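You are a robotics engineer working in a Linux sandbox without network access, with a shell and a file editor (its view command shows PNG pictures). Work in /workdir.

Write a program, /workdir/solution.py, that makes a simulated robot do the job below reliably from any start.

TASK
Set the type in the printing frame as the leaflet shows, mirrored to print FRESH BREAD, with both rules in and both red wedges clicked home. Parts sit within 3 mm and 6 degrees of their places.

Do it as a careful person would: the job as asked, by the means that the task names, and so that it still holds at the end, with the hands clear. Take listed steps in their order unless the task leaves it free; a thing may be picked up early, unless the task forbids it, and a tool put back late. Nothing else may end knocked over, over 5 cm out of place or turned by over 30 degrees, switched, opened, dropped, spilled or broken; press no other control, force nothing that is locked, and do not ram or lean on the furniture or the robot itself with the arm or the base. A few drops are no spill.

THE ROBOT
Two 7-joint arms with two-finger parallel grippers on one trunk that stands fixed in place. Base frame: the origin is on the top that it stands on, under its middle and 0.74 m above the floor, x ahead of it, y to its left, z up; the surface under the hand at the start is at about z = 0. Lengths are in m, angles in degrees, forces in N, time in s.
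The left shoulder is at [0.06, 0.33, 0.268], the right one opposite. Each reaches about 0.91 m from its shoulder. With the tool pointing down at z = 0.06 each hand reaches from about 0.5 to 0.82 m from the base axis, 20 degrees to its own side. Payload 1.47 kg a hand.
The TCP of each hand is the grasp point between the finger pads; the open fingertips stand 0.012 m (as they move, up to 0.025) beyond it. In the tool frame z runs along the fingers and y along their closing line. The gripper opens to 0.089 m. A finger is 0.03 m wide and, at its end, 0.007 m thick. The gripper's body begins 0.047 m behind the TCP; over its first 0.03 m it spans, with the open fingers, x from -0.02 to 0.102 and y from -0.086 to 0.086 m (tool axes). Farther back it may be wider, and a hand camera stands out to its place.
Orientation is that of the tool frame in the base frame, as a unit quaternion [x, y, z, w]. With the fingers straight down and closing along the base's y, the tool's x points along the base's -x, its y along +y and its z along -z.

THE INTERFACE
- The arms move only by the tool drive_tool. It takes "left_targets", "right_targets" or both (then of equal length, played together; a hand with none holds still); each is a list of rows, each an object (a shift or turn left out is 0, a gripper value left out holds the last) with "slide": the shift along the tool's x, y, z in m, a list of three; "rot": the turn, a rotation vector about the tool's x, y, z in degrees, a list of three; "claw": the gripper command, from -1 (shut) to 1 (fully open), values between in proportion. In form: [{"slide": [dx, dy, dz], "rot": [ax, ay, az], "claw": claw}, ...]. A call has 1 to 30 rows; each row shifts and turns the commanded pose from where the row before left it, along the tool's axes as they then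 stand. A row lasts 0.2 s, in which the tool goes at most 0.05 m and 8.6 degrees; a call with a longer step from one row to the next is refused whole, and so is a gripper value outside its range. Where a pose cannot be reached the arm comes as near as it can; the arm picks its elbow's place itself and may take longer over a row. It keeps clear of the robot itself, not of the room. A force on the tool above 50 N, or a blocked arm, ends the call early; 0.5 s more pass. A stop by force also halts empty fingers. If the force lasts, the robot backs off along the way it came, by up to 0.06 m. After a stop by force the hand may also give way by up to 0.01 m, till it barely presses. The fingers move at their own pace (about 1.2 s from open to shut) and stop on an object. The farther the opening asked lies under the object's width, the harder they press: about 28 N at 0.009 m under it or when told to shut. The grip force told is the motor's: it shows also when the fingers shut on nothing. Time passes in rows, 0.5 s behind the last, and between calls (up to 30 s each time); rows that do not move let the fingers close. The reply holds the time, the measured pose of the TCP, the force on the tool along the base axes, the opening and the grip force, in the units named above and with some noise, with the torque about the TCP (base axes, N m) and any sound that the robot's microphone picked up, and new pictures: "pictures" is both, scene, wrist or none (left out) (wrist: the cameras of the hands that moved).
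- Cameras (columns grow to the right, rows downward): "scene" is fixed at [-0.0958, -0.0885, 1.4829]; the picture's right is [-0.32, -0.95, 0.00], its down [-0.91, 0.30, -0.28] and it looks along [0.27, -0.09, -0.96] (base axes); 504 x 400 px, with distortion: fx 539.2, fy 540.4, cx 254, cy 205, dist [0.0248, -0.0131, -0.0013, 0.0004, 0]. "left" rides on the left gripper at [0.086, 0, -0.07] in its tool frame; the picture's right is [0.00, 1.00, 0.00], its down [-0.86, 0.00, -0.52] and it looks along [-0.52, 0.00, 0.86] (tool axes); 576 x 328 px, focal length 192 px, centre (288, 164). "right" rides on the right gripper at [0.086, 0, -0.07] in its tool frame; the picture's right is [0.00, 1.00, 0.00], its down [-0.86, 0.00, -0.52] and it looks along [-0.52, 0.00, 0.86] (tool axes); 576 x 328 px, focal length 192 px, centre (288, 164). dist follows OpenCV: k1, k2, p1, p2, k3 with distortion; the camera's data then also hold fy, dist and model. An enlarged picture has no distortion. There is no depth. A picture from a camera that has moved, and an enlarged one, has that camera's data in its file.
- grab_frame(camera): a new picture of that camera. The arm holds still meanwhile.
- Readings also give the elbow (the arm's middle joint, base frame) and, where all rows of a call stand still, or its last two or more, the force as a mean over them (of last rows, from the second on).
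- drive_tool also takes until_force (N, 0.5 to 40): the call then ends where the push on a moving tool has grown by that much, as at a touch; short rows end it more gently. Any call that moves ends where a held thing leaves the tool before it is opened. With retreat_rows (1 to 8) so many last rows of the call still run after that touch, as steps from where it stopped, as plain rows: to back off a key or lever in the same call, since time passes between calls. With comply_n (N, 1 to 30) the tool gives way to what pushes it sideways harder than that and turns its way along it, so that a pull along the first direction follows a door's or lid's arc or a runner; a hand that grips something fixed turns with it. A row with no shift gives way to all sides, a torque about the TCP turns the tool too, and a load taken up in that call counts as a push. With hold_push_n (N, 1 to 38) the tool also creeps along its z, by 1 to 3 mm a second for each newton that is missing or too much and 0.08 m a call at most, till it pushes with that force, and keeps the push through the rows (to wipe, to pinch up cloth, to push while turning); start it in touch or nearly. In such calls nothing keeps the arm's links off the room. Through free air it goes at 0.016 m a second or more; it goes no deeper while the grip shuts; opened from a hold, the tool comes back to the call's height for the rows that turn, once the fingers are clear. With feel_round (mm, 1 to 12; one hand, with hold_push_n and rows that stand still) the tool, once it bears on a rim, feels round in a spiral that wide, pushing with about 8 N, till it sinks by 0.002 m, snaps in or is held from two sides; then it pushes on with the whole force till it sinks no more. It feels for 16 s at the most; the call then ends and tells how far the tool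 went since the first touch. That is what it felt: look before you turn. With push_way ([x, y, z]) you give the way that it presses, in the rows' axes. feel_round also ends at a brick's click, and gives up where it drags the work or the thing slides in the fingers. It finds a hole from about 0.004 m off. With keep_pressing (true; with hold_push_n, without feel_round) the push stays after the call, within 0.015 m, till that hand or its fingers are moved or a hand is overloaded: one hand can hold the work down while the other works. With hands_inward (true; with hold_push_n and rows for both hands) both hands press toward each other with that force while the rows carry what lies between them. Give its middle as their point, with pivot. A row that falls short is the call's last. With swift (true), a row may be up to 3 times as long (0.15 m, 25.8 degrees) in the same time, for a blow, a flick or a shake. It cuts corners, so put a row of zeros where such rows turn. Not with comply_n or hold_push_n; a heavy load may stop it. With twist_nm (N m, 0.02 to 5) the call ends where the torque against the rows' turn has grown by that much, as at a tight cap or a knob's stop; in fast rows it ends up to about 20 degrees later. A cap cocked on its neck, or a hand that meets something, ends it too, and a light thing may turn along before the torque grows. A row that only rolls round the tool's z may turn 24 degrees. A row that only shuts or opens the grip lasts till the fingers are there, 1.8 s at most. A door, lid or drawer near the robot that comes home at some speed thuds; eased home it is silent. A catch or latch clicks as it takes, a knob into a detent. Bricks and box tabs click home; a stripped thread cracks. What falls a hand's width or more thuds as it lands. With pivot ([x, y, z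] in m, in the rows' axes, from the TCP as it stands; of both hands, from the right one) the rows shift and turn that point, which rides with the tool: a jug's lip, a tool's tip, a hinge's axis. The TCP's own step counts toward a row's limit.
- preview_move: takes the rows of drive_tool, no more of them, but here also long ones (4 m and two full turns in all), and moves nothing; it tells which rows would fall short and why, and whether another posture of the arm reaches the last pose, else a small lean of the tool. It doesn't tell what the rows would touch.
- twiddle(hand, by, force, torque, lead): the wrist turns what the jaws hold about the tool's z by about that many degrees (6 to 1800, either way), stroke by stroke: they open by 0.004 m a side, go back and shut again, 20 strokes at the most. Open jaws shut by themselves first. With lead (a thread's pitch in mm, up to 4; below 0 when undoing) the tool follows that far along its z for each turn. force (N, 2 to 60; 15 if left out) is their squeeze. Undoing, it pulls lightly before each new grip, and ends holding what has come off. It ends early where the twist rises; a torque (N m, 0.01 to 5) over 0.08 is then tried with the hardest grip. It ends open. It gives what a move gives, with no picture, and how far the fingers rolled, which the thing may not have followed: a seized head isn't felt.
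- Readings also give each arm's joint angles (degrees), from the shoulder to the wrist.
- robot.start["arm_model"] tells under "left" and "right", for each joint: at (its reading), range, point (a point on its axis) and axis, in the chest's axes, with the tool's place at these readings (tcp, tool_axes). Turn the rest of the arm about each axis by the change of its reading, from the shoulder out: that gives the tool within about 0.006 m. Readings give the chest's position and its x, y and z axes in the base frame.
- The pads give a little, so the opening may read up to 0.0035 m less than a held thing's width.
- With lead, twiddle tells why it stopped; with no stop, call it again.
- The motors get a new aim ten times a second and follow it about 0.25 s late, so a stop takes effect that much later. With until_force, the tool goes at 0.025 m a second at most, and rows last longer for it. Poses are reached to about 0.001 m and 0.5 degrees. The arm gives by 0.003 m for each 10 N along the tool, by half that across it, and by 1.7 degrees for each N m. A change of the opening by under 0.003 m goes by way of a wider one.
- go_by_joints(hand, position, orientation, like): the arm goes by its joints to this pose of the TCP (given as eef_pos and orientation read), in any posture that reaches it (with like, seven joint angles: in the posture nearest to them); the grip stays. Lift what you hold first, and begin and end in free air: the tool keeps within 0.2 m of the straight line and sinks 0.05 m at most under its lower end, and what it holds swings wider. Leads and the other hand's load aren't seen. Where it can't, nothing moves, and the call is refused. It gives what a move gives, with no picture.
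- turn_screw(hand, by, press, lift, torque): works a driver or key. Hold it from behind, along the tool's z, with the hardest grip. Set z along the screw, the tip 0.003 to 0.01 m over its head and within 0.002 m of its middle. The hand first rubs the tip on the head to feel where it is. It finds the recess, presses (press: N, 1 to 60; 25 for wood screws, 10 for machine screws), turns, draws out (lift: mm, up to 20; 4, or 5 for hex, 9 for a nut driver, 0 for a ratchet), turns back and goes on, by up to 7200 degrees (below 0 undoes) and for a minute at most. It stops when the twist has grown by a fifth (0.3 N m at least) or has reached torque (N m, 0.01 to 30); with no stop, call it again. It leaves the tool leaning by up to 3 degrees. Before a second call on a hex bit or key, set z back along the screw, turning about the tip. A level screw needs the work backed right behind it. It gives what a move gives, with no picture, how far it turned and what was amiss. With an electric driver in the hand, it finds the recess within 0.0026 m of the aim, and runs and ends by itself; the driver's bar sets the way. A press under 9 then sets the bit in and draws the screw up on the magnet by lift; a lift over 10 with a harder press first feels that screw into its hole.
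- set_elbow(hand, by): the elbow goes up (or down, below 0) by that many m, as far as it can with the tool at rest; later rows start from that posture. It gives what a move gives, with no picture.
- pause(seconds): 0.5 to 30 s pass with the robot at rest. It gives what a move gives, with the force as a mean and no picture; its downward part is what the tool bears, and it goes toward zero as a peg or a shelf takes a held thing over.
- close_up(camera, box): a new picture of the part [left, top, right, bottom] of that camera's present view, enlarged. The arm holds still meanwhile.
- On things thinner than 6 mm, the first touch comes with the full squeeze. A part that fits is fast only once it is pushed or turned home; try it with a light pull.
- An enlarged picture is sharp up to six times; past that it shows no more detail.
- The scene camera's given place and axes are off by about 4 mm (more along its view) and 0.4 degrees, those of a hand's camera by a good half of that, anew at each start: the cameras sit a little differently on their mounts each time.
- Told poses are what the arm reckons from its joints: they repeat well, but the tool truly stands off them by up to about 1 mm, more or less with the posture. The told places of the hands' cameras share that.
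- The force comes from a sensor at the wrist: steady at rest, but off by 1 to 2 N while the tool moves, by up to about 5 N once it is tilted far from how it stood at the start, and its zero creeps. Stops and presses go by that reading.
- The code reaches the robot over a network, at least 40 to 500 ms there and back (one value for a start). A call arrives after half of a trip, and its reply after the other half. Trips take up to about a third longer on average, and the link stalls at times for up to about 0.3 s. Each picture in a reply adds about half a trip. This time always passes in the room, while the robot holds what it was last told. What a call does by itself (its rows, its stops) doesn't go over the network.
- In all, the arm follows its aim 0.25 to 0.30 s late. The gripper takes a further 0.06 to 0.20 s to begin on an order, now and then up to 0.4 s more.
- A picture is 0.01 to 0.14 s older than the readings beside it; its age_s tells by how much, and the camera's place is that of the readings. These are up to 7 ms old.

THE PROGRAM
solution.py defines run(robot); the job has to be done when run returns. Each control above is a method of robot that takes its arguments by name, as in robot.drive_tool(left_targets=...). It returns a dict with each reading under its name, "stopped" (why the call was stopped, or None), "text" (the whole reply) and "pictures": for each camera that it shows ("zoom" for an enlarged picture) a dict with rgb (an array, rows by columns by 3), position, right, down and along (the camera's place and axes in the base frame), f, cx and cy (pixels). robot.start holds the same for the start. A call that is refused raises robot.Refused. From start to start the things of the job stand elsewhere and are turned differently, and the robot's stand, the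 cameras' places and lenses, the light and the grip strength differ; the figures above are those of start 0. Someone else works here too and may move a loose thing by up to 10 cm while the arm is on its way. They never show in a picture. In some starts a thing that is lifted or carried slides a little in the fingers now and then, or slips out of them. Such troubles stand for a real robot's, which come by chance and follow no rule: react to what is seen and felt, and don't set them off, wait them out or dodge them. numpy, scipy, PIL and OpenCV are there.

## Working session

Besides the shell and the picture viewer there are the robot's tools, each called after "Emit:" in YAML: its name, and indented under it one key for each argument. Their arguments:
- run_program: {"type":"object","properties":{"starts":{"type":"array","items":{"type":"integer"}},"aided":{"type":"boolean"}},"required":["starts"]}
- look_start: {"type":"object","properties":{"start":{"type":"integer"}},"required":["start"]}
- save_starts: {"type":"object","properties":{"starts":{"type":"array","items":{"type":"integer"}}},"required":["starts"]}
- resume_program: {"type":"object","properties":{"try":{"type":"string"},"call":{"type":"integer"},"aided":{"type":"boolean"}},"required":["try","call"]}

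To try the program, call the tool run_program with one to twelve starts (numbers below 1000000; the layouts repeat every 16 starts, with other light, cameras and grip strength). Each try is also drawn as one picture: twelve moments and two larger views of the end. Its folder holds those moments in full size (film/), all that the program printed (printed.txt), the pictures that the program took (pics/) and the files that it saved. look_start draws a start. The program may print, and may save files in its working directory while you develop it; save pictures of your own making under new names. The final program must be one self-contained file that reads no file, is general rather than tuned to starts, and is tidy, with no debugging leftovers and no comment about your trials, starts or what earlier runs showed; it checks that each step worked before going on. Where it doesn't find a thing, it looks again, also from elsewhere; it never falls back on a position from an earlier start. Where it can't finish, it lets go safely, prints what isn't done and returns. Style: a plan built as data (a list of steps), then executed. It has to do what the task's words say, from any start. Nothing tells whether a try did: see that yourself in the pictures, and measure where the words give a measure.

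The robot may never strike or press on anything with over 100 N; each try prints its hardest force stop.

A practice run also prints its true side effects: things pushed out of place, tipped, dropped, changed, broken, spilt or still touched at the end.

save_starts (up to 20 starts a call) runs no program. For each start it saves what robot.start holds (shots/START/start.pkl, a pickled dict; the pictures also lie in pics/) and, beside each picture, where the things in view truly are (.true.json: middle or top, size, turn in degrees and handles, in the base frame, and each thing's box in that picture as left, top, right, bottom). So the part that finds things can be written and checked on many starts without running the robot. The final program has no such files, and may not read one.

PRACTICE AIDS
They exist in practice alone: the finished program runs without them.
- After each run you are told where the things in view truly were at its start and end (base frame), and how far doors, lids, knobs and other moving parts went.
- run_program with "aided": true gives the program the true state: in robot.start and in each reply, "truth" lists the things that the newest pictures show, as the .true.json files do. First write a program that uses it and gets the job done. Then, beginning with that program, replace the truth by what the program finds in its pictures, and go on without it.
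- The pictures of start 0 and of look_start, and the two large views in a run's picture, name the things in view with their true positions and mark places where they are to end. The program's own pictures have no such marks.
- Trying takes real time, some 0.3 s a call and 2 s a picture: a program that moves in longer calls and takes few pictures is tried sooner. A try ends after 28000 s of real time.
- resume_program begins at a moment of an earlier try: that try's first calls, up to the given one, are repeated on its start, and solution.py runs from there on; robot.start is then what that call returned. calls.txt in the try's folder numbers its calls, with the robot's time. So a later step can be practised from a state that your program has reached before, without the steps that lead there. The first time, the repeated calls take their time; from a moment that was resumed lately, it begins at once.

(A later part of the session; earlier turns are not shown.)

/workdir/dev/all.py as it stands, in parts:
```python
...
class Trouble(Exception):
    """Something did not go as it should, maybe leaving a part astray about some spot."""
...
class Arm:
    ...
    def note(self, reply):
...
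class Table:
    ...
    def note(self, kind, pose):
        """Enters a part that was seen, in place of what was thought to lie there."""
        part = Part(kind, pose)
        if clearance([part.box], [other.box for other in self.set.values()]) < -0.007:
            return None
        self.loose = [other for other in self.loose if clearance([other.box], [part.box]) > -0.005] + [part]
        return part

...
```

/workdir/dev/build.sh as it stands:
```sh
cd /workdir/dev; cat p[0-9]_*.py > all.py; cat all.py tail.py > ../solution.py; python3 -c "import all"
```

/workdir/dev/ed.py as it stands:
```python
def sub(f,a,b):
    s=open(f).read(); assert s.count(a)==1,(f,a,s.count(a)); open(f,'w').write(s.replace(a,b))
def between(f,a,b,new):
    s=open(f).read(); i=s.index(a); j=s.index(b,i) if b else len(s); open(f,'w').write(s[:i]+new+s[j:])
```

```bash
cd /workdir/dev; cat p4_arm.py p5_table.py p7_plan.py tail.py
```

```text
# ---------------------------------------------------------------- the arms

DOWN = np.diag([-1.0, 1.0, -1.0, 1.0])      # the tool pointing down, closing along y
WIDEST = 0.0888
BEARING, RADIUS, HEIGHT, TWIST = range(4)   # the first entries of a stance; three of lean follow


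class Trouble(Exception):
    """Something did not go as it should, maybe leaving a part astray about some spot."""

    def __init__(self, message, spot=None):
        super().__init__(message)
        self.spot = spot


class Lost(Trouble):
    """A part is nowhere to be seen."""


def gap_between(a, b):
    """How far two poses lie apart, in m and in degrees."""
    step = offset_of(inverse(a) @ b)
    return float(np.linalg.norm(step[:3])), float(np.degrees(np.linalg.norm(step[3:])))


def rows_along(poses, stride, turn=8.0):
    """The rows of drive_tool that lead straight from each pose to the next."""
    rows = []
    for a, b in zip(poses, poses[1:]):
        length, angle = gap_between(a, b)
        count = int(max(1, np.ceil(length / stride), np.ceil(angle / turn)))
        between = [nudge(offset_of(inverse(a) @ b) * i / count) for i in range(count + 1)]
        steps = [offset_of(inverse(p) @ q) for p, q in zip(between, between[1:])]
        rows += [{'slide': step[:3].tolist(), 'rot': np.degrees(step[3:]).tolist()} for step in steps]
    return rows


class Arm:
    """One arm with its readings, its moves and its camera."""

    def __init__(self, robot, side):
        self.robot, self.side = robot, side
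        self.sign = 1 if side == 'left' else -1
        self.shoulder = np.array(robot.start['arm_model'][side]['point'][0][:2])
        self.clicked = False        # whether a click was heard since this was last cleared
        self.note(robot.start)
        self.plain = robot.start['pictures'][side]
        self.camera = inverse(self.tool) @ View(self.plain).told
        self.size = np.array(self.plain['rgb'].shape[1::-1])
        self.mount = np.eye(4)      # how the camera sits off its told place
        self.load = None            # the part in the fingers, with its pose in the tool frame

    def note(self, reply):
        self.reply = reply
        self.tool = pose_of(reply[self.side + '_eef_pos'])
        self.tool[:3, :3] = Rotation.from_quat(reply[self.side + '_orientation']).as_matrix()
        self.opening = reply[self.side + '_grip_width']
        self.clicked |= any(line.startswith('heard') and ('snap' in line or 'click' in line)
                            for line in reply.get('text', '').splitlines())
        joints = reply[self.side + '_joint angles']
        self.roll = self.sign * joints[6]
        self.swivel = abs(joints[2])        # how far the elbow has wandered out of the arm's upright plane

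    def stance(self, tool=None):
        """A tool pose as bearing and radius from the shoulder, height, twist against the bearing, and lean."""
        near = self.roll if tool is None else 0.0
        tool = self.tool if tool is None else tool
        x, y = tool[:2, 3] - self.shoulder
        bearing, yaw = np.degrees(np.arctan2(y, x)), yaw_of(tool)
        lean = offset_of(inverse(pose_of(yaw=yaw) @ DOWN) @ tool)[3:]
        return np.r_[bearing, np.hypot(x, y), tool[2, 3], near + wrap(yaw - bearing - 180 - near), np.degrees(lean)]

    def tool_at(self, stance):
        bearing, radius, height, twist, *lean = stance
        spot = carry(pose_of((*self.shoulder, height), bearing), (radius, 0, 0))
        return pose_of(spot, bearing + 180 + twist) @ DOWN @ nudge(np.r_[0, 0, 0, np.radians(lean)])

    def swing(self, stances):
        """The tool poses on the way through some stances, the first left out; closer together with a load."""
        stride, turn = (0.025, 6.0) if self.load else (0.04, 7.5)
        poses = []
        for a, b in zip(stances, stances[1:]):
            change = b - a
            length = np.linalg.norm([np.radians(change[BEARING]) * max(a[RADIUS], b[RADIUS]), *change[1:3]])
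            angle = np.linalg.norm([change[BEARING] + change[TWIST], *change[4:]])
            count = int(np.ceil(max(length / stride, angle / turn, abs(change[TWIST]) / (1.5 * turn))))
            poses += [self.tool_at(a + change * (i + 1) / count) for i in range(count)]
        return poses

    def drive(self, rows, **options):
        """Plays rows; tells whether they ran to their end."""
        for first in range(0, len(rows), 30):
            self.note(self.robot.drive_tool(**{self.side + '_targets': rows[first:first + 30]}, **options))
            if self.reply['stopped']:
                return False
        return True

    def follow(self, poses, stride=0.048, **options):
        return self.drive(rows_along([self.tool, *poses], stride), **options)

    def rise(self, height):
        self.follow([shifted(self.tool, (0, 0, height))], 0.008)

    def settle(self, tool, slack=(0.001, 0.001, 0.001, 0.6), tries=3):
        """Works off what the joints' play leaves of the way to a pose, along the tool's x, y, z and in turn."""
        limits = np.r_[slack[:3], np.radians([0.6, 0.6, slack[3]])]
        for _ in range(tries):
            error = offset_of(inverse(self.tool) @ tool)
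            if (np.abs(error) <= limits).all():
                break
            self.follow([self.tool @ nudge(np.where(np.abs(error) > 0.6 * limits, 0.7 * error, 0))], 0.004)

    def reaches(self, poses):
        """Whether the arm could go through these poses from where it is."""
        keep = np.unique(np.linspace(0, len(poses) - 1, 30).round().astype(int))
        rows = rows_along([self.tool] + [poses[i] for i in keep], 4.0, 180.0)
        try:
            return 'short' not in self.robot.preview_move(**{self.side + '_targets': rows})['text']
        except self.robot.Refused:
            return False

    def straighten(self):
        """Brings the elbow back over the line from the shoulder to the hand, which stays where it is."""
        bearing, _, _, twist = self.stance()[:4]
        try:
            self.note(self.robot.go_by_joints(
                hand=self.side, position=self.tool[:3, 3].tolist(),
                orientation=Rotation.from_matrix(self.tool[:3, :3]).as_quat().tolist(),
                like=[-self.sign * bearing, -20, 0, 115, 0, 90, self.sign * twist]))
        except self.robot.Refused:
            pass        # the arm can go on working as it stands

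    def open_to(self, opening):
        self.drive([{'claw': float(np.clip(2 * opening / WIDEST - 1, -1, 1))}])

    def boxes(self, tool, opening):
        """The room that the gripper, its load and the forearm take."""
        wrist = carry(tool, (0, 0, -0.25))
        x, y = self.shoulder - wrist[:2]
        forearm = box(pose_of(wrist, np.degrees(np.arctan2(y, x))), (-0.04, -0.06, -0.045), (0.3, 0.06, 0.05))
        load = [part_box(self.load.kind, tool @ self.load.pose)] if self.load else []
        return gripper_boxes(tool, opening) + load, forearm

    def outlook(self, screens=()):
        """The camera's present view, for working out where things will show."""
        view = View(self.plain, screens=gripper_boxes(self.tool, self.opening)[:-1] + list(screens))
        view.camera = self.tool @ self.camera @ self.mount
        return view

    def enlarge(self, window, screens=()):
        reply = self.robot.close_up(camera=self.side, box=[int(round(edge)) for edge in window])
        return View(reply['pictures']['zoom'], self.mount, self.outlook(screens).screens)

    def look(self, points, screens=()):
        """An enlarged picture of the part of the camera's view that holds these points."""
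        pixels = np.clip(self.outlook().project(points), 0, self.size)
        span = self.size * np.clip((np.ptp(pixels, axis=0) / self.size).max(), 1 / 6, 1)
        low = np.clip((pixels.min(0) + pixels.max(0) - span) / 2, 0, self.size - span)
        return self.enlarge(np.r_[low, low + span], screens)


# ---------------------------------------------------------------- the table


@dataclass(eq=False)
class Part:
    kind: str
    pose: np.ndarray

    @property
    def box(self):
        return part_box(self.kind, self.pose)


@dataclass(frozen=True)
class Place:
    """Where a part belongs: its pocket, and how far to the right of the frame's middle."""
    kind: str
    pocket: str
    x: float

    def __str__(self):
        return f'the {self.kind} in the {self.pocket.replace("rule", "slot")}'

    def pose(self, frame):
        return frame @ pose_of((self.x, np.mean(POCKETS[self.pocket][2:]), FRAME_FLOOR))


def column(middle, radius, low, high):
    """Boxes that make up a round column."""
    half = np.array([0.95, 0.39]) * radius
    return [box(pose_of((*middle, 0), yaw), (*-half, low), (*half, high)) for yaw in (0, 45, 90, 135)]


def around(spot, reach, height=0.03):
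    return corners(box(pose_of((spot[0], spot[1], 0)), (-reach, -reach, 0), (reach, reach, height)))


class Table:
    """What is known of the things on the table."""

    def __init__(self, shoulders):
        self.frame = self.leaflet = None
        self.loose, self.set = [], {}
        self.views = []
        self.top = box(np.eye(4), (-1, -1.5, -0.05), (1.5, 1.5, -0.001))
        self.stands = column((0, 0), 0.05, 0, 0.06) + [box(np.eye(4), (-0.11, -0.03, 0.06), (0.07, 0.03, 0.11))]
        for shoulder in shoulders:
            self.stands += column(shoulder, 0.065, 0, 0.33)

    def backdrop(self):
        """The leaflet and the wall behind it."""
        if self.leaflet is None:
            return []
        return [leaflet_box(self.leaflet), box(self.frame, (-1, TABLE_EDGE, 0), (1, TABLE_EDGE + 0.5, 1))]

    def tall(self):
        return self.stands + self.backdrop()

    def parts(self, but=None):
        return [part.box for part in (*self.loose, *self.set.values()) if part is not but]

    def low(self, but=None):
        return self.parts(but) + [self.top] + ([] if self.frame is None else [frame_box(self.frame)])

    def note(self, kind, pose):
        """Enters a part that was seen, in place of what was thought to lie there."""
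        part = Part(kind, pose)
        if clearance([part.box], [other.box for other in self.set.values()]) < -0.007:
            return None
        self.loose = [other for other in self.loose if clearance([other.box], [part.box]) > -0.005] + [part]
        return part

    def forget(self, spot):
        """Drops the loose parts about a spot where something went wrong."""
        self.loose = [part for part in self.loose if clearance([part.box], column(spot[:2], 0.04, 0, 0.05)) > 0]

    def lying(self, kind):
        return [part for part in self.loose if part.kind == kind]

    def on_frame(self, spot):
        return bool((np.abs(carry(inverse(self.frame), (*spot[:2], 0))[:2]) < np.array(FRAME_SIZE[:2]) / 2).all())

    def ground_under(self, eye, point):
        """The spot of the ground under something that shows at a point of a top view."""
        ground = 0.014 if self.on_frame(point) else 0.002
        return at_height(eye, point, ground + point[2] - 0.002) - [0, 0, point[2] - 0.002]

    def known(self, eye, point):
        """Whether the ray from the eye through a point meets the middle of a part that is known."""
        for middle, half in self.parts():
            hit = at_height(eye, point, middle[2, 3] + 0.005)
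            if (np.abs(carry(inverse(middle), hit)) < np.maximum(half - 0.004, 0.009)).all():
                return True
        return False

    def bare(self, pose, half):
        """Whether the latest picture that shows this patch of the table shows nothing on it."""
        for view in self.views[::-1]:
            if view.sees(carry(pose, np.c_[centred(*(2 * np.array(half))), np.zeros(4)])).all():
                rgb, points = view.flatten(pose, half, 0.002)
                if view.sees(points.reshape(-1, 3)).all():
                    shade = cv2.GaussianBlur(np.log(rgb + 10), (0, 0), 1.0)
                    steps = max(np.abs(shade[3:] - shade[:-3]).max(), np.abs(shade[:, 3:] - shade[:, :-3]).max())
                    return steps < 0.12
        return False


def calibrate(sightings, frame):
    """How a camera sits on its mount and where the frame stands, from (told camera, frame as seen) pairs."""
    def poses(state):
        return nudge(state[:6]), frame @ nudge(np.r_[state[6:8], 0, 0, 0, state[8]])

    def misses(state):
        mount, pose = poses(state)
        errors = [offset_of(inverse(pose) @ told @ mount @ seen) / [5e-4, 5e-4, 3e-4, 0.004, 0.004, 0.001]
                  for told, seen in sightings]
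        return np.concatenate([*errors, state[:3] / 0.0025, state[3:6] / 0.004])

    return poses(least_squares(misses, np.zeros(9), x_scale=1e-3, loss='soft_l1', f_scale=2).x)


# ---------------------------------------------------------------- the plan


@dataclass(frozen=True)
class Step:
    name: str
    action: Callable
    arguments: tuple = ()


def places_in_order():
    """The leaflet's order: each row from the right, so that it prints mirrored; the wedges; the rules."""
    letters, wedges, rules = [], [], []
    for side, word in (('far', 'FRESH'), ('near', 'BREAD')):
        left, right = POCKETS[side + ' row'][:2]
        edge = right - END_GAP + LETTER_GAP
        for kind in word:
            edge -= LETTER_GAP + SIZES[kind][0]
            letters.append(Place(kind, side + ' row', edge + SIZES[kind][0] / 2))
        wedges.append(Place('wedge', side + ' row', (left + edge) / 2))
        rules.append(Place('rule', side + ' rule', float(np.mean(POCKETS[side + ' rule'][:2]))))
    return letters + wedges + rules


def make_plan(job):
    return [
        Step('raise the hands', job.clear_hands),
        Step('find the frame', job.find_frame),
        *(Step(f'calibrate the {arm.side} camera', job.calibrate, (arm,)) for arm in job.arms),
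        Step('find the parts', job.find_parts),
        *(Step(f'set {place}', job.set_part, (place,)) for place in job.places),
        Step('check the whole frame', job.proofread),
        Step('take the hands away', job.clear_hands),
    ]


def run(robot):
    job = Job(robot, places_in_order())
    plan = make_plan(job)
    for number, step in enumerate(plan):
        try:
            step.action(*step.arguments)
        except (Trouble, robot.Refused) as error:
            print(f'Cannot {step.name}: {error}.')
            print('Not done: ' + '; '.join(step.name for step in plan[number:]) + '.')
            for action in (job.unload, partial(job.unload, tries=0), job.clear_hands):
                with suppress(Trouble, robot.Refused):
                    action()
            return
    print('FRESH BREAD is set and locked.')


# ================================================================ development logging
import pickle, sys, time, traceback
np.set_printoptions(precision=2, suppress=True, linewidth=220, legacy='1.25')
_LOG = {'fits': [], 'job': None}
_out = open('log.txt', 'w')
def _p(*a):
    print(*a, file=_out); _out.flush()
_print = print
def print(*a, **k):
    _print(*a, **k)
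    if 'file' not in k: _print('##', *a, file=_out)
def _fmt(x):
    if isinstance(x, np.ndarray) and x.shape == (4, 4): return '<%.4f %.4f %.4f y%.1f t%.1f>' % (*x[:3, 3], yaw_of(x), tilt_of(x))
    if isinstance(x, Arm): return x.side
    if isinstance(x, Move): return 'Move(%.1f %s %s %s %s)' % (x.strain, x.arm.side, x.hold, _fmt(x.start), _fmt(x.end))
    if isinstance(x, Part): return 'Part(%s %s)' % (x.kind, _fmt(x.pose))
    if isinstance(x, (tuple, list)): return '(' + ', '.join(map(_fmt, x[:6])) + ')'
    if callable(x): return 'fn'
    if isinstance(x, float): return '%.4f' % x
    return str(x)
def _trace(cls, name, enter=False):
    f = getattr(cls, name)
    def g(self, *a, **k):
        if enter: _p('>', name, _fmt(a), 't=%.0f cpu=%.0f' % (max(x.reply['clock'] for x in _LOG['job'].arms), time.process_time()), 'sw', [round(x.swivel) for x in _LOG['job'].arms])
        r = f(self, *a, **k)
        if not enter or r is not None: _p('  <', name, '' if enter else _fmt(a), '->', _fmt(r))
        return r
    setattr(cls, name, g)
for _n in ('pick', 'insert', 'put_down', 'find_parts', 'set_part', 'calibrate', 'examine', 'proofread'): _trace(Job, _n, True)
for _n in ('identify', 'sits_well'): _trace(Job, _n)
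_init = Job.__init__
def _init2(self, robot, *a):
    _init(self, robot, *a); _LOG['job'] = self
Job.__init__ = _init2
_cal = calibrate
def calibrate(s, f):
    m, p = _cal(s, f); d = offset_of(m)
    _p('   mount', len(s), d[:3] * 1000, np.degrees(d[3:]), 'frame', _fmt(p), 'res', [tuple(np.round(offset_of(inverse(p) @ t @ m @ x)[:3] * 1000, 1)) for t, x in s], 'leaflet', _fmt(_LOG['job'].table.leaflet))
    return m, p
def _logged(f):
    def g(view, kind, guess, freedom, *a, **k):
        pose, sup = f(view, kind, guess, freedom, *a, **k)
        who = sys._getframe(1).f_code.co_name
        if who.startswith(('sight', 'shows')):
            d = offset_of(inverse(guess) @ pose); _p('    fit', who, kind, 'pic', view.number, d[:3] * 1000, np.degrees(d[3:]), 'sup %.2f' % sup)
            _LOG['fits'].append((who, kind, view.number, guess, pose, sup))
        return pose, sup
    return g
fit, best_fit = _logged(fit), _logged(best_fit)
_rf = read_fallen
def read_fallen(views, kind, spot):
    del _SK[:]; s, p = _rf(views, kind, spot)
    _p('    fallen', kind, [v.number for v in views], '%.3f' % s, face_of(p), _fmt(footing(kind, p)), '|', ', '.join('%s %.3f t%.0f' % (face_of(q), x, tilt_of(footing(kind, q))) for x, q in sorted(_SK, key=lambda r: -r[0])[:7]))
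    _LOG['fits'].append(('fallen', kind, [v.number for v in views], spot, p, s))
    return s, p
_SK = []
_fs = fit_sketch
def fit_sketch(views, kind, guess, *a, **k):
    s, p = _fs(views, kind, guess, *a, **k)
    _SK.append((s, p))
    if 'height' in k and 'rocking' not in k: _p('    sketch', kind, [v.number for v in views], k, '%.3f' % s, face_of(p), _fmt(footing(kind, p)))
    return s, p
_enl = Arm.enlarge
_PICS = []
def _enl2(self, *a, **k):
    v = _enl(self, *a, **k); v.number = len(_PICS)
    _PICS.append(dict(jpg=cv2.imencode('.png', v.rgb.astype(np.uint8))[1], told=v.told, mount=self.mount, f=v.f, centre=v.centre, screens=v.screens, tool=self.tool.copy(), opening=self.opening, who=[sys._getframe(i).f_code.co_name for i in (1, 2)]))
    return v
Arm.enlarge = _enl2
_drive = Arm.drive
def _drive2(self, rows, **o):
    r = _drive(self, rows, **o)
    extra = [l for l in self.reply['text'].split('\n') if not l.startswith(('clock', 'left_', 'right_', 'chest', 'stopped in row'))and l.strip() and 'joints allow' not in l]
    if o or not r or extra:
        _p('    drive', len(rows), {k: v for k, v in o.items() if k != 'push_way'}, _fmt(self.tool), 'F', self.reply[self.side + '_contact_force'], 'w', self.opening, (self.reply['stopped'] or '').replace('stopped in ', '').replace('the force on the tool changed by as much as was asked', 'TOUCH').split('; the comm')[0][:110], extra or '')
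    return r
Arm.drive = _drive2
_settle = Arm.settle
def _settle2(self, tool, *a):
    t = self.reply['clock']; _settle(self, tool, *a); d = offset_of(inverse(tool) @ self.tool)
    if a: _p('    settle', d[:3] * 1000, np.degrees(d[3:]), '%.1fs' % (self.reply['clock'] - t))
Arm.settle = _settle2
_reaches = Arm.reaches
def _reaches2(self, poses):
    r = _reaches(self, poses)
    key = (self.side, tuple(self.stance(poses[-1]).round(1)))
    if not r and key != _LOG.get('last'): _p('    unreachable', self.side, self.stance()[:4], '->', self.stance(poses[-1]))
    _LOG['last'] = key
    return r
Arm.reaches = _reaches2
_straighten = Arm.straighten
def _straighten2(self):
    j, t = self.reply[self.side + '_joint angles'], self.reply['clock']; _straighten(self)
    _p('    straighten', self.side, j, '->', self.reply[self.side + '_joint angles'], '%.1fs' % (self.reply['clock'] - t), self.reply['stopped'])
Arm.straighten = _straighten2
_route = Job.route
def _route2(self, arm, tool, beyond=(), **k):
    r = _route(self, arm, tool, beyond, **k)
    if r is not None and arm.load and max(p[2, 3] for p in r) > 0.11: _p('    HIGH CARRY', max(p[2, 3] for p in r), arm.stance()[:4], '->', arm.stance(tool)[:4])
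    return r
Job.route = _route2
_run = run
def run(robot):
    try:
        _run(robot)
    except Exception:
        _p(traceback.format_exc()); raise
    finally:
        t = _LOG['job'].table
        pickle.dump(dict(pics=_PICS, fits=_LOG['fits'], frame=t.frame, leaflet=t.leaflet, loose=[(p.kind, p.pose) for p in t.loose], set=[(k.kind, k.pocket, k.x, p.pose) for k, p in t.set.items()]), open('dump.pkl', 'wb'))
```

```bash
cd /workdir/dev; sed -n 1,330p p6_job.py
```

```text
# ---------------------------------------------------------------- the job

HIGH = 0.32         # a height of the TCP that clears everything
HOVER = 0.045       # how far short of a grasp the hand stops to look
SPARE = 0.011       # how much wider than a part the fingers open
TIPPING = -30       # the tool's lean for taking a part that it is to turn up by a right angle
PARK = (55, 0.36, HIGH)
ALIKE = (0.12, 0.12, 0.12, 0.055)   # how far the columns of two poses may differ for them to count as one
TURNS, PITCHES = (0, 90, 180, 270), (0, -12, 12, -24, 24)
MAKESHIFTS = [list(product((-15, 15, -28, 28), [0.007], [0.0])),
              list(product((0, -15, 15, -28, 28), (0.007, 0.0042), (0.0, -0.009, 0.009)))]

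# Where the hands look from, round by round: bearing toward their own side, radius and height.
LOOKOUTS = [[(-50, 0.38, HIGH), (0, 0.36, HIGH), (50, 0.36, HIGH)],
            [(-25, 0.26, HIGH), (25, 0.26, HIGH)],
            [(-70, 0.28, HIGH), (-25, 0.48, HIGH), (25, 0.48, HIGH), (80, 0.30, HIGH)]]


def behind(tool, height):
    """The tool drawn back along the fingers until it stands that much higher."""
    return tool @ pose_of((0, 0, height / tool[2, 2]))


def raised(pose, height):
    return shifted(pose, (0, 0, height))


def carrying_height(kind):
    """Low, so that a part that slips has no long fall, yet clear of the set type even if it sags."""
    return 0.039 + 0.06 * SIZES[kind][0]


@dataclass(frozen=True)
class Hold:
    """A way to grip a part that lies on some face: the tool's turn against it, and its lean.

    The other entries make do in a tight spot: pads aslant to the part, a shallow grip, or one off the middle.
    """
    kind: str
    face: str
    turn: int
    pitch: int
    slant: int = 0
    depth: float = 0.007
    slide: float = 0.0

    @property
    def width(self):
        return laid(self.kind, self.face)[1][1 if self.turn % 180 == 0 else 0]

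    @property
    def tool(self):
        """The tool's pose in the part's frame before the fingers close."""
        return self.tool_at(self.slant)

    @property
    def closed(self):
        """The same once the pads have squared the part."""
        return self.tool_at(0)

    def tool_at(self, slant):
        """The fingers keep clear of where a letter's right neighbour will be."""
        pose, (width, _, height) = laid(self.kind, self.face)
        depth = self.depth + np.abs(np.sin(np.radians([self.pitch, self.slant]))) @ (-0.006, self.width / 2)
        if self.pitch == TIPPING:
            tip = np.maximum(carry(pose, (0, 0, 0.0125)), (-1, -1, max(0.008, height - 0.03)))
        elif self.face == 'foot':
            tip = (min(0.0, width / 2 - 0.0165) if self.turn % 180 == 0 else 0.0, 0, SIZES[self.kind][2] - depth)
        else:
            tip = (0, 0, height - depth)
        return (inverse(pose) @ pose_of(tip, self.turn) @ DOWN @ pose_of(pitch=self.pitch, roll=slant)
                @ pose_of((self.slide, 0, -fingertip(self.width))))


@dataclass(frozen=True, eq=False)
class Move:
    """An arm takes a part from one pose to another."""
    strain: float
    arm: Arm
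    part: Part
    hold: Hold
    start: np.ndarray
    end: np.ndarray = None


def easiest_first(moves):
    return sorted((move for move in moves if move.strain < np.inf), key=lambda move: move.strain)


class Job:
    def __init__(self, robot, places):
        self.places = places
        self.arms = [Arm(robot, side) for side in ('left', 'right')]
        self.table = Table([arm.shoulder for arm in self.arms])
        self.shunned = []       # (arm, tool pose) pairs that came to nothing with the part at hand

    # ------------------------------------------------------------ getting about

    def other(self, arm):
        return self.arms[arm is self.arms[0]]

    def shun(self, arm, tool, message, spot=None):
        """Notes a tool pose that is not to be tried again; returns the trouble to raise."""
        self.shunned.append((arm, tool))
        return Trouble(message, spot)

    def room(self, arm, tools, opening, but=None):
        """The least gaps that the arm leaves to the tall things and to the low ones, in any of these tool poses."""
        hands, forearms = zip(*(arm.boxes(tool, opening) for tool in tools))
        return np.array([min(clearance(sum(hands, []), self.table.tall()), clearance(forearms, self.table.backdrop())),
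                         clearance(sum(hands, []), self.table.low(but))])

    def route(self, arm, tool, beyond=(), tries=2):
        """Tool poses that lead, as low as may be, clear of everything to a pose, within reach of those beyond."""
        start, goal = arm.stance(), arm.stance(tool)
        needed = np.minimum((0.015, 0.006), self.room(arm, [arm.tool, tool], arm.opening) - 0.002)
        level = max(start[HEIGHT], goal[HEIGHT])
        groups = [] if self.table.leaflet is None else [[[start, goal]]]
        for height in [level] + [h for h in (0.13, 0.2, HIGH) if h > level] if groups else [HIGH]:
            groups.append([[start, np.r_[start[BEARING], radius or start[RADIUS], height, first[TWIST:]],
                            np.r_[goal[BEARING], radius or goal[RADIUS], height, second[TWIST:]], goal]
                           for radius in (None, 0.36, 0.28, 0.21)
                           for first, second in ((start, goal), (goal, goal), (start, start))])
        for ways in groups:
            clear = (poses for poses in (arm.swing(way) or [tool] for way in ways)
                     if (self.room(arm, poses, arm.opening) >= needed).all())
            for poses in islice(clear, tries):
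                if arm.reaches([*poses, *beyond]):
                    return poses
        return None

    def go(self, arm, tool, tries=12):
        """Takes a hand to a pose, if there is a way."""
        poses = self.route(arm, tool, tries=tries)
        if poses is None:
            return False
        ran = arm.follow(poses)
        self.check_load(arm)
        if not ran or gap_between(arm.tool, tool)[0] > 0.01:
            raise self.shun(arm, tool, f'the {arm.side} hand was stopped on its way')
        return True

    def travel(self, arm, tool):
        self.make_way(arm)
        if not self.go(arm, tool):
            raise self.shun(arm, tool, f'the {arm.side} hand finds no clear way')

    def visit(self, stops):
        """Takes the open hands to one (arm, tool pose) after another, leaving out those without a way."""
        for arm, tool in stops:
            self.make_way(arm)
            if self.go(arm, tool, tries=2):
                if arm.opening < WIDEST - 0.005:
                    arm.open_to(WIDEST)
                yield arm

    def lookout(self, arm, bearing, radius, height):
        return arm.tool_at([arm.sign * bearing, radius, height, 0, 0, 15, 0])

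    def park(self, arm):
        spot = self.lookout(arm, *PARK)
        if distance(arm.tool, spot) > 0.02 and not self.go(arm, spot):
            raise Trouble(f'the {arm.side} hand cannot get out of the way')
        if arm.swivel > 30:
            arm.straighten()

    def make_way(self, arm):
        self.park(self.other(arm))

    def inmost_first(self):
        return sorted(self.arms, key=lambda arm: arm.sign * arm.tool[1, 3])

    def clear_hands(self):
        for arm in self.inmost_first()[::-1]:
            self.park(arm)

    def strain(self, arm, tool, opening, but=None):
        """How awkward a tool pose is for the arm; infinite where it is out of the question."""
        stance = arm.stance(tool)
        across = -arm.sign * stance[BEARING]
        reach, apart = (distance(carry(tool, (0, 0, -0.25)), one.shoulder) for one in (arm, self.other(arm)))
        if (abs(stance[TWIST]) > 165 or tool[2, 2] > -0.4 or not 0.175 < reach < 0.71 or apart < 0.22
                or (across > 76 and reach > 0.42)
                or any(one is arm and (np.abs(pose - tool) < ALIKE).all() for one, pose in self.shunned)
                or self.room(arm, [tool], opening, but).min() < -0.0005):
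            return np.inf
        tight = 0.02 - clearance(gripper_boxes(tool, opening), self.table.tall())
        return ((stance[TWIST] / 150) ** 2 + np.linalg.norm(stance[4:]) / 8 + 100 * max(0, tight)
                + 40 * max(0, 0.22 - reach, 0.26 - apart) + 20 * max(0, reach - 0.62) + max(0, across - 68) / 4)

    def viewpoints(self, arms, target, pitches=(0, 20), heights=(0.22, 0.26, 0.32)):
        """Easy poses from which a hand's camera looks at a target, one to a side, as (arm, tool pose)."""
        stops = []
        for turn in TURNS:
            options = []
            for arm, pitch, height in product(arms, pitches, heights):
                tool = pose_of(yaw=yaw_of(target) + turn) @ DOWN @ pose_of(pitch=pitch)
                camera = tool @ arm.camera
                ray = camera[:3, 2] - 0.12 * camera[:3, 1]
                tool[:3, 3] = target[:3, 3] + ray * (height / ray[2]) - camera[:3, 3]
                if self.room(arm, [tool], WIDEST).min() > 0.02:
                    options.append((self.strain(arm, tool, WIDEST) + 10 * height, arm, tool))
            stops += sorted(options, key=lambda option: option[0])[:1]
        return [(arm, tool) for cost, arm, tool in sorted(stops, key=lambda stop: stop[0]) if cost < np.inf]

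    def circle(self, stops):
        """Visits viewpoints in the order that takes least turning."""
        return self.visit(sorted(stops, key=lambda stop: (stop[0].side, stop[0].stance(stop[1])[TWIST])))

    # ------------------------------------------------------------ finding things

    def find_frame(self):
        """Finds the frame by its yellow mark, and the leaflet behind it."""
        frames, views = [], []
        for lookout in sum(LOOKOUTS, []):
            for arm in self.visit((arm, self.lookout(arm, *lookout)) for arm in self.arms):
                views.append(arm.enlarge(np.r_[0, 0, arm.size], self.table.tall()))
                frames += [read_frame(views[-1], *mark) for mark in marks_in(views[-1])]
            pose, support = max(frames, key=lambda reading: reading[1], default=(None, 0.0))
            if support > 0.6:
                self.table.frame = pose_of((*pose[:2, 3], 0), yaw_of(pose))
                score, foot = max((read_leaflet(view, self.table.frame) for view in views), key=lambda r: r[0])
                if score > 0.05:
                    self.table.leaflet = foot
                    return
        raise Trouble('the frame or the leaflet is nowhere to be seen')

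    def calibrate(self, arm):
        """Learns how the hand's camera sits, by looking at the frame from all sides."""
        frame, sightings = self.table.frame, []
        for _ in self.circle(self.viewpoints([arm], frame)):
            view = arm.look(corners(frame_box(frame)), self.table.tall())
            fits = [fit(view, 'frame', frame @ pose_of((x, 0, 0)), (0.01, 0.01, 0.005, 0.5, 0.5, 2),
                        (0.006, 0.004, 0.002, 0.001, 0.001)) for x in (-0.006, 0, 0.006)]
            pose, support = max(fits, key=lambda result: result[1])
            if support > 0.55:
                sightings.append((view.told, inverse(view.camera) @ pose))
        if not sightings:
            raise Trouble(f'the {arm.side} camera gets no good look at the frame')
        arm.mount, self.table.frame = calibrate(sightings, frame)

    def missing(self):
        """The kinds of which too few are known to fill the empty places."""
        wanted = [place.kind for place in self.places if place not in self.table.set]
        return [kind for kind in sorted(set(wanted)) if len(self.table.lying(kind)) < wanted.count(kind)]

    def identify(self, arm, sort, spot):
        """Takes a close look at a spot of the ground, and enters the part that lies there."""
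        screens = self.table.tall()
        view = arm.look(around(spot, 0.04), screens)
        if sort == 'wedge':
            like, pose, support = read_wedge(view, spot)
            return self.table.note('wedge', pose) if like > 0.85 and support > 0.5 else None
        matches = match_type(view, spot)
        like, kind, pose, support = read_letter(view, matches)
        stretch = next((pose for score, kind, pose in matches[:2] if kind == 'rule' and score > 0.5), None)
        if like < 0.8 and stretch is not None:
            view = arm.look(corners(box(stretch, (-0.16, -0.02, 0), (0.16, 0.02, 0.03))), screens)
            kind, (like, pose, support) = 'rule', read_rule(view, stretch)
        return self.table.note(kind, pose) if like > 0.8 and support > 0.4 else None

    def examine(self, sort, spot):
        """Looks from all sides at something that may have fallen over, and enters it if it is a missing part."""
        kinds = [kind for kind in self.missing() if (kind == 'wedge') == (sort == 'wedge')]
        stops = self.viewpoints(self.arms, pose_of(spot), (-12, 0, 20), (0.16, 0.2, 0.26)) if kinds else []
        area = around(spot, 0.12 if 'rule' in kinds else 0.05)
        views = [arm.look(area, self.table.tall()) for arm in self.circle(stops)]
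        if views:
            like, pose, kind = max(((*read_fallen(views, kind, spot), kind) for kind in kinds), key=lambda r: r[0])
            if like > 0.75:
                self.table.note(kind, pose)

    def scan(self, arm, cells, wary=False):
        """Looks over the cells of the table that are in sight, window by window; returns the others.

        When wary, it takes in all of them and reckons with parts that have fallen over.
        """
        table, view = self.table, arm.outlook(self.table.tall())
        patches = cells[:, None] + np.c_[centred(0.056, 0.056), np.zeros(4)]
        pixels = view.project(patches)
        usable = (view.sees(patches.reshape(-1, 3)).reshape(-1, 4).all(1)
                  & (np.linalg.norm(cells[:, :2] - view.eye[:2], axis=1) < 1.1 * view.eye[2]))
        span = arm.size * np.clip(0.14 / view.eye[2], 1 / 3, 1)
        lows = np.array(list(product(np.linspace(0, 1, 13), repeat=2))) * (arm.size - span)
        within = usable & ((pixels.min(1) > lows[:, None]) & (pixels.max(1) < lows[:, None] + span)).all(2)
        unseen, suspects = np.ones(len(cells), bool), []
        while (wary or self.missing()) and (within & unseen).sum(1).max() >= min(6, 1 + unseen.sum() // 60):
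            best = (within & unseen).sum(1).argmax()
            view = arm.enlarge(np.r_[lows[best], lows[best] + span], table.tall())
            table.views.append(view)
            low, high = cells[within[best], :2].min(0), cells[within[best], :2].max(0)
            area = (low + high) / 2, (high - low) / 2 + 0.02
            fresh = (spot for spot in spots_in(view, *area) if not table.known(view.eye, spot[1]))
            for sort, point in islice(fresh, 8):
                if wary and sort == 'wedge':
                    suspects.append((sort, point))
                else:
                    self.identify(arm, sort, table.ground_under(view.eye, point))
            suspects += lumps_in(view, *area, table.parts()) if wary else []
            unseen &= ~within[best]
        for sort, point in islice((spot for spot in suspects if not table.known(view.eye, spot[1])), 4):
            self.examine(sort, table.ground_under(view.eye, point))
        return cells[unseen]

    def find_parts(self, near=None):
        """Looks from one place after another until no part is missing, first about the spot near."""
        grid = np.array(list(product(np.arange(0, 0.7, 0.025), np.arange(-0.85, 0.86, 0.025), [0.022])))
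        reach = np.min([np.linalg.norm(grid[:, :2] - arm.shoulder, axis=1) for arm in self.arms], 0)
        if near is not None:
            self.table.forget(near)
            cells = grid[(reach > 0.09) & (np.linalg.norm(grid[:, :2] - near[:2], axis=1) < 0.14)]
            for arm in self.visit(self.viewpoints(self.arms, pose_of((*near[:2], 0)))):
                self.scan(arm, cells, wary=True)
                if not self.missing():
                    return
        for aside in (0, 10):
            cells = grid[(reach > 0.09) & (reach < 0.62)]
            stops = [(arm, self.lookout(arm, bearing + aside, radius, height))
                     for group in LOOKOUTS for arm in self.inmost_first() for bearing, radius, height in group]
            for arm in self.visit(stop for stop in stops if self.missing()
                                  and any(distance(cell, stop[1]) < 0.3 for cell in cells)):
                cells = self.scan(arm, cells, wary=aside > 0 or near is not None)
        if self.missing():
            raise Lost('not found: ' + ', '.join(self.missing()))

    # ------------------------------------------------------------ choosing a way

    def grasps(self, part, lying, turns, pitches, makeshifts=((),)):
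```

```bash
cd /workdir/dev; sed -n 331,640p p6_job.py
```

```text
        """The ways to grip a part in some pose and nothing else, as moves without an end."""
        moves = []
        for spin in (0, 180) if part.kind in ('rule', 'wedge') else (0,):
            pose = levelled(part.kind, lying) @ pose_of(yaw=spin)
            for turn, pitch, makeshift in product(turns, pitches, makeshifts):
                hold = Hold(part.kind, face_of(pose), turn, pitch, *makeshift)
                if hold.width < 0.06 and self.fingers_fit(part, hold, pose):
                    moves += [Move(self.strain(arm, pose @ hold.tool, hold.width + SPARE, part), arm, part, hold, pose)
                              for arm in self.arms]
        return easiest_first(moves)

    def fingers_fit(self, part, hold, pose):
        """Whether the fingers can go round a part and close on it without touching anything else."""
        fingers = [finger for spare in (-0.004, SPARE) for finger in finger_boxes(pose @ hold.tool, hold.width + spare)]
        return clearance(fingers, self.table.low(part)) > -0.001

    def moves(self, grasps, end):
        """The grasps that can also put their part at the end."""
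        return easiest_first(
            replace(move, end=end, strain=move.strain + self.strain(move.arm, end @ move.hold.closed,
                                                                    move.hold.width + 0.006, move.part))
            for move in grasps)

    def doable(self, moves):
        """The first of the moves that its arm agrees to, or None."""
        refused = set()
        for move in islice((move for move in moves if (move.arm, move.hold) not in refused), 12):
            self.make_way(move.arm)
            first, last = move.start @ move.hold.tool, move.end @ move.hold.closed
            if not self.route(move.arm, behind(first, HOVER), [first]):
                refused.add((move.arm, move.hold))
            elif self.route(move.arm, raised(last, HOVER), [last]):
                return move
        return None

    def bare_spots(self, part, face, goal):
        """Poses for a part on the bare table, those on its way to the goal first."""
        spots = sorted((spot for spot in product(np.arange(0.14, 0.5, 0.03), np.arange(-0.54, 0.55, 0.03))
                        if all(distance(spot, arm.shoulder) > 0.23 for arm in self.arms)),
                       key=lambda spot: distance(spot, part.pose) + distance(spot, goal))
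        pose, size = laid(part.kind, face)
        for spot, yaw in product(spots, range(0, 360, 45)):
            ground = pose_of((*spot, 0), yaw)
            others = self.table.tall() + [other for other in self.table.low(part) if other is not self.table.top]
            if (clearance([part_box(part.kind, ground @ pose)], others) > 0.025
                    and self.table.bare(ground, size[:2] / 2 + 0.015)):
                yield ground @ pose

    def leads_on(self, part, rest, goal):
        """Whether a part would be easy to take to the goal from a resting place, or else to turn up."""
        if face_of(rest) == 'foot':
            return any(move.strain < 2.5 for move in self.moves(self.grasps(part, rest, (0, 180), (0,)), goal))
        return any(move.strain < 6 and (FACES[face] @ move.hold.tool)[2, 2] < -0.4
                   for move in self.grasps(part, rest, TURNS, (TIPPING,))
                   for face in better_faces(part.kind, move.hold.face))

    def detours(self, part, goal):
        """Moves that lay a part where it is better off: a quarter turn nearer to upright, or easier to take."""
        face = face_of(part.pose)
        plans = [(new, (TIPPING,), [()]) for new in better_faces(part.kind, face)]
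        for new, pitches, makeshifts in plans + [(face, PITCHES, makeshifts) for makeshifts in ([()], *MAKESHIFTS)]:
            grasps = self.grasps(part, part.pose, TURNS, pitches, makeshifts)[:40]
            options = (self.moves(grasps, rest)[:3] for rest in islice(self.bare_spots(part, new, goal), 600))
            good = (moves for moves in options if moves and self.leads_on(part, moves[0].end, goal))
            for moves in islice(good, 5 if grasps and new != face else 40 if grasps else 0):
                yield from moves

    # ------------------------------------------------------------ handling

    def check_load(self, arm):
        if arm.load and arm.opening < 0.006:
            kind, arm.load = arm.load.kind, None
            arm.rise(0.002)     # the robot ends a move at the loss, if it has not done so yet
            raise Trouble(f'the {kind} slipped out of the fingers', arm.tool[:3, 3])

    def sight_part(self, arm, part):
        """Looks at a loose part anew; returns what lies there now, if anything."""
        self.table.loose.remove(part)
        middle, half = part.box
        if tilt_of(levelled(part.kind, part.pose)) > 8:
            like, pose = fit_sketch([arm.look(corners((middle, half + 0.015)))], part.kind, part.pose, height=0.0005)
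            return self.table.note(part.kind, pose) if like > 0.75 else None
        if part.kind != 'rule':
            return self.identify(arm, 'wedge' if part.kind == 'wedge' else 'type', part.pose[:3, 3])
        like, pose, support = read_rule(arm.look(corners((middle, half + [0.025, 0.01, 0]))), part.pose)
        return self.table.note('rule', pose) if like > 0.7 and support > 0.4 else None

    def pick(self, move):
        """Looks at the part once more from close by, grips it and lifts it."""
        arm, hold, spot = move.arm, move.hold, move.start[:3, 3]
        arm.open_to(hold.width + SPARE)
        self.travel(arm, behind(move.start @ hold.tool, HOVER))
        part = self.sight_part(arm, move.part)
        if part is None or part.kind != hold.kind:
            raise Trouble(f'the {hold.kind} is no longer where it was', spot)
        seen = levelled(part.kind, part.pose)
        if part.kind in ('rule', 'wedge') and gap_between(seen, move.start)[1] > 120:
            seen = seen @ pose_of(yaw=180)
        tool = seen @ hold.tool
        if (gap_between(seen, move.start)[1] > 20 or not self.fingers_fit(part, hold, seen)
                or self.room(arm, [tool], hold.width + SPARE, part).min() < -0.002):
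            raise Trouble(f'the {hold.kind} lies otherwise than it did')
        arm.follow([behind(tool, HOVER - 0.01), behind(tool, 0.018)], 0.01)
        arm.settle(behind(tool, 0.018))
        arm.follow([tool], 0.003, until_force=6)
        if gap_between(arm.tool, tool)[0] < 0.003:
            arm.open_to(0)
            if -0.004 < arm.opening - hold.width < (0.008 if hold.slant else 0.002):
                self.table.loose.remove(part)
                arm.load = Part(part.kind, inverse(hold.closed))
                lift = max(carrying_height(part.kind) - footing(part.kind, seen)[2, 3], 0.02)
                arm.follow([raised(tool, lift)], 0.012)
                return self.check_load(arm)
            arm.open_to(hold.width + SPARE)
        arm.follow([behind(tool, HOVER)], 0.012)
        raise self.shun(arm, tool, f'the fingers missed the {hold.kind}', spot)

    def let_go(self, arm, spare):
        """Opens the fingers a little and draws them back; returns the part where it is thought to be."""
        part = Part(arm.load.kind, arm.tool @ arm.load.pose)
        arm.load = None
        arm.open_to(arm.opening + 0.001 + spare)
        arm.rise(HOVER)
        return part

    def lower(self, arm, rest):
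        """Lowers the held part toward a resting place until it touches, and lets go of it."""
        arm.follow([raised(rest, -0.006) @ inverse(arm.load.pose)], 0.002, until_force=4)
        self.check_load(arm)
        self.table.note(self.let_go(arm, SPARE).kind, rest)

    def put_down(self, arm, rest):
        tool = rest @ inverse(arm.load.pose)
        self.travel(arm, raised(tool, carrying_height(arm.load.kind)))
        arm.follow([raised(tool, 0.022)], 0.01)
        self.lower(arm, rest)

    def unload(self, tries=16):
        """Lifts low hands clear and puts down what one still holds, on a bare spot if it can; returns where."""
        for arm in self.arms:
            lowest = min(corners(a_box)[:, 2].min() for a_box in arm.boxes(arm.tool, arm.opening)[0])
            if lowest < 0.037:
                arm.rise(0.04 - lowest)
                self.check_load(arm)
            if arm.load:
                part, grip = Part(arm.load.kind, arm.tool @ arm.load.pose), inverse(arm.load.pose)
                rests = (rest for rest in self.bare_spots(part, face_of(part.pose), part.pose)
                         if self.strain(arm, rest @ grip, arm.opening) < 5)
                for rest in islice(rests, tries):
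                    if self.route(arm, raised(rest @ grip, HOVER), [rest @ grip]):
                        self.put_down(arm, rest)
                        return rest[:3, 3]
                self.lower(arm, raised(part.pose, -footing(part.kind, part.pose)[2, 3]))
                return part.pose[:3, 3]
        return None

    # ------------------------------------------------------------ setting the type

    def sight_frame(self, arm, place=None):
        """The frame as the hand's camera sees it, as a whole or about a place."""
        frame = self.table.frame
        x, reach = (place.x, max(0.07, SIZES[place.kind][0] / 2 + 0.03)) if place else (0.0, 0.11)
        area = box(frame, (max(x - reach, -0.11), -0.095, 0.019), (min(x + reach, 0.11), 0.095, 0.019))
        others = self.table.parts() + ([part_box(arm.load.kind, arm.tool @ arm.load.pose)] if arm.load else [])
        return fit(arm.look(corners(area), self.table.tall()), 'frame', frame,
                   (0.0015, 0.0015, 0.0007, 0.15, 0.15, 0.3), (0.003, 0.002, 0.001, 0.001), others)[0]

    def sight_load(self, arm):
        """Sees how the part sits in the fingers."""
        kind, guess = arm.load.kind, arm.tool @ arm.load.pose
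        middle, half = part_box(kind, guess)
        view = arm.look(corners((middle, half + [0.02 if kind == 'rule' else 0.007, 0.005, 0.005])))
        rocking, pitches = (1, (0,)) if kind == 'wedge' else (3, (0, -7, 7, -14, 14))
        pose, support = best_fit(view, kind, guess, (0.004, 0.001, 0.002, 0.7, rocking, 0.7), SHIFTS, pitches)
        if support < 0.45:
            raise Trouble(f'the {kind} does not sit in the fingers as it should')
        arm.load.pose = inverse(arm.tool) @ pose

    def enter(self, arm, place):
        """Lowers the held part into the mouth of its pocket; returns the part's pose once seated."""
        aside = pose_of((-0.0035 if place.kind in GLYPHS else 0.0, 0, 0))
        slack, force = ((0.0004, 0.0004, 0.001, 0.25), 4) if place.kind == 'rule' else ((0.001, 0.0005, 0.001, 0.8), 8)
        for _ in range(3):
            self.sight_load(arm)
            frame = self.sight_frame(arm, place)
            entry = place.pose(frame) @ aside @ inverse(arm.load.pose)
            if clearance(finger_boxes(entry, arm.opening), [frame_box(frame)]) < -0.003:
                raise Trouble(f'the {place.kind} sits too deep in the fingers')
            arm.follow([raised(entry, 0.028)], 0.005)
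            arm.settle(raised(entry, 0.028))
            arm.follow([raised(entry, 0.015)], 0.004, until_force=6)
            arm.settle(raised(entry, 0.014), slack, 6)
            arm.follow([raised(arm.tool, entry[2, 3] + 0.003 - arm.tool[2, 3])], 0.0012, until_force=force)
            self.check_load(arm)
            if arm.tool[2, 3] - entry[2, 3] > 0.007:
                arm.drive([{}] * 3, hold_push_n=8, feel_round=2.5, push_way=(-arm.tool[2, :3]).tolist())
                self.check_load(arm)
            if arm.tool[2, 3] - entry[2, 3] < 0.007:
                return place.pose(frame)
            arm.rise(0.024)
            self.check_load(arm)
        raise self.shun(arm, entry, f'{place} does not go in')

    def close_gap(self, arm, seat):
        """Slides the held letter along its row, just off the floor, up to its neighbour."""
        for _ in range(3):
            x, _, z = carry(inverse(seat), (arm.tool @ arm.load.pose)[:3, 3])
            if x > -0.0012:
                return
            arm.follow([raised(arm.tool, 0.003 - z)] if z < 0.0015 else [], 0.002)
            arm.follow([shifted(arm.tool, seat[:3, 0] * (0.0003 - x))], 0.001, until_force=5)
            self.check_load(arm)

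    def press_home(self, arm):
        """Presses a wedge down until it clicks; where no click is heard, tries it with a light pull."""
        for force in (20, 35):
            if not arm.clicked:
                arm.follow([raised(arm.tool, -0.02)], 0.001, until_force=force)
        if not arm.clicked and arm.follow([raised(arm.tool, 0.007)], 0.001, until_force=5):
            raise Trouble('the wedge does not click home')

    def insert(self, arm, place):
        """Sets the held part in its pocket: a letter next to its neighbour, a wedge clicked home."""
        above = raised(place.pose(self.table.frame), carrying_height(place.kind) - FRAME_FLOOR)
        self.travel(arm, above @ inverse(arm.load.pose))
        arm.clicked = False
        seat = self.enter(arm, place)
        if place.kind in GLYPHS:
            self.close_gap(arm, seat)
        if not arm.clicked:
            arm.follow([raised(arm.tool, -0.008)], 0.0012, until_force=4)
        if place.kind == 'wedge':
            self.press_home(arm)
        return self.let_go(arm, 0.006)

    def shows_seated(self, view, frame, place):
        """Whether a picture shows the part of a place sitting in it."""
        part, seat = self.table.set[place], place.pose(frame)
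        part.pose, support = best_fit(view, part.kind, part.pose, (0.003, 0.002, 0.002, 2, 2, 3), SHIFTS,
                                      others=self.table.parts(part) + [frame_box(frame)])
        if part.kind not in GLYPHS and gap_between(seat, part.pose)[1] > 90:
            seat = seat @ pose_of(yaw=180)
        off = carry(inverse(seat), part.box[0][:3, 3]) - [0, 0, part.box[1][2] + 0.0008]
        return support > 0.4 and (np.abs(off) < [0.0024, 0.0022, 0.0024]).all() and gap_between(seat, part.pose)[1] < 4

    def sits_well(self, arm, place):
        """Takes a close look at a part in the frame, and tells whether it sits in its place."""
        frame, (middle, half) = self.sight_frame(arm, place), self.table.set[place].box
        return self.shows_seated(arm.look(corners((middle, half + 0.008))), frame, place)

    def bring(self, place):
        """Moves a part of the right kind one leg on; tells whether it now sits in its place."""
        goal, parts = place.pose(self.table.frame), self.table.lying(place.kind)
        parts = [part for part in parts if self.table.on_frame(part.pose[:3, 3])] or parts
        upright = [part for part in parts if face_of(part.pose) == 'foot']
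        move = self.doable(self.moves([grasp for part in upright
                                       for grasp in self.grasps(part, part.pose, (0, 180), PITCHES[:3])], goal))
        if move:
            self.pick(move)
            self.table.set[place] = self.insert(move.arm, place)
            if self.sits_well(move.arm, place) or move.arm.clicked:
                return True
            raise Trouble('it does not sit as it should', self.table.set.pop(place).pose[:3, 3])
        for part in reversed(upright or parts):
            move = self.doable(self.detours(part, goal))
            if move:
                self.pick(move)
                self.put_down(move.arm, move.end)
                return False
        self.shunned.clear()
        raise Trouble(f'the {place.kind} is out of reach', parts[0].pose[:3, 3])

    def set_part(self, place):
        """Brings a part to its place, taking stock again whenever something goes wrong."""
        trouble, spot, self.shunned = Trouble('it takes too many moves'), None, []
        for _ in range(14):
            try:
                rest = self.unload()
                spot = spot if rest is None else rest
                for arm in self.arms:
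                    if arm.swivel > 60:
                        self.park(arm)
                self.find_parts(spot)
                spot = None
                if self.bring(place):
                    return
            except Lost:
                raise
            except Trouble as error:
                trouble, spot = error, spot if error.spot is None else error.spot
                print(f'Trouble with {place}: {trouble}.')
        raise trouble

    def proofread(self):
        """Looks over the whole frame once more, and closer and from elsewhere at whatever seems amiss."""
        doubtful = self.places
        for arm in self.visit(self.viewpoints(self.arms, self.table.frame)):
            frame, view = self.sight_frame(arm), arm.look(corners(frame_box(self.table.frame)))
            doubtful = [place for place in doubtful
                        if not (self.shows_seated(view, frame, place) or self.sits_well(arm, place))]
            if not doubtful:
                return
        raise Trouble('out of place: ' + ', '.join(map(str, doubtful)))
```

```bash
cd /workdir/dev; mkdir -p old4; cp p[0-9]_*.py old4/; python3 - <<'E'
from ed import *
sub('p6_job.py',"""        return self.table.note('rule', pose) if like > 0.7 and support > 0.4 else None
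""","""        return self.table.note('rule', pose) if like > 0.7 and support > (0.15 if like > 0.88 else 0.4) else None
""")
sub('p6_job.py',"""        if support < 0.45:
            raise Trouble(f'the {kind} does not sit""","""        if support < (0.3 if kind == 'wedge' else 0.45):
            raise Trouble(f'the {kind} does not sit""")
E
sh build.sh; awk 'length>120' all.py; python3 -m pyflakes all.py 2>&1 | head
```

```text
python3.13: No module named pyflakes
```

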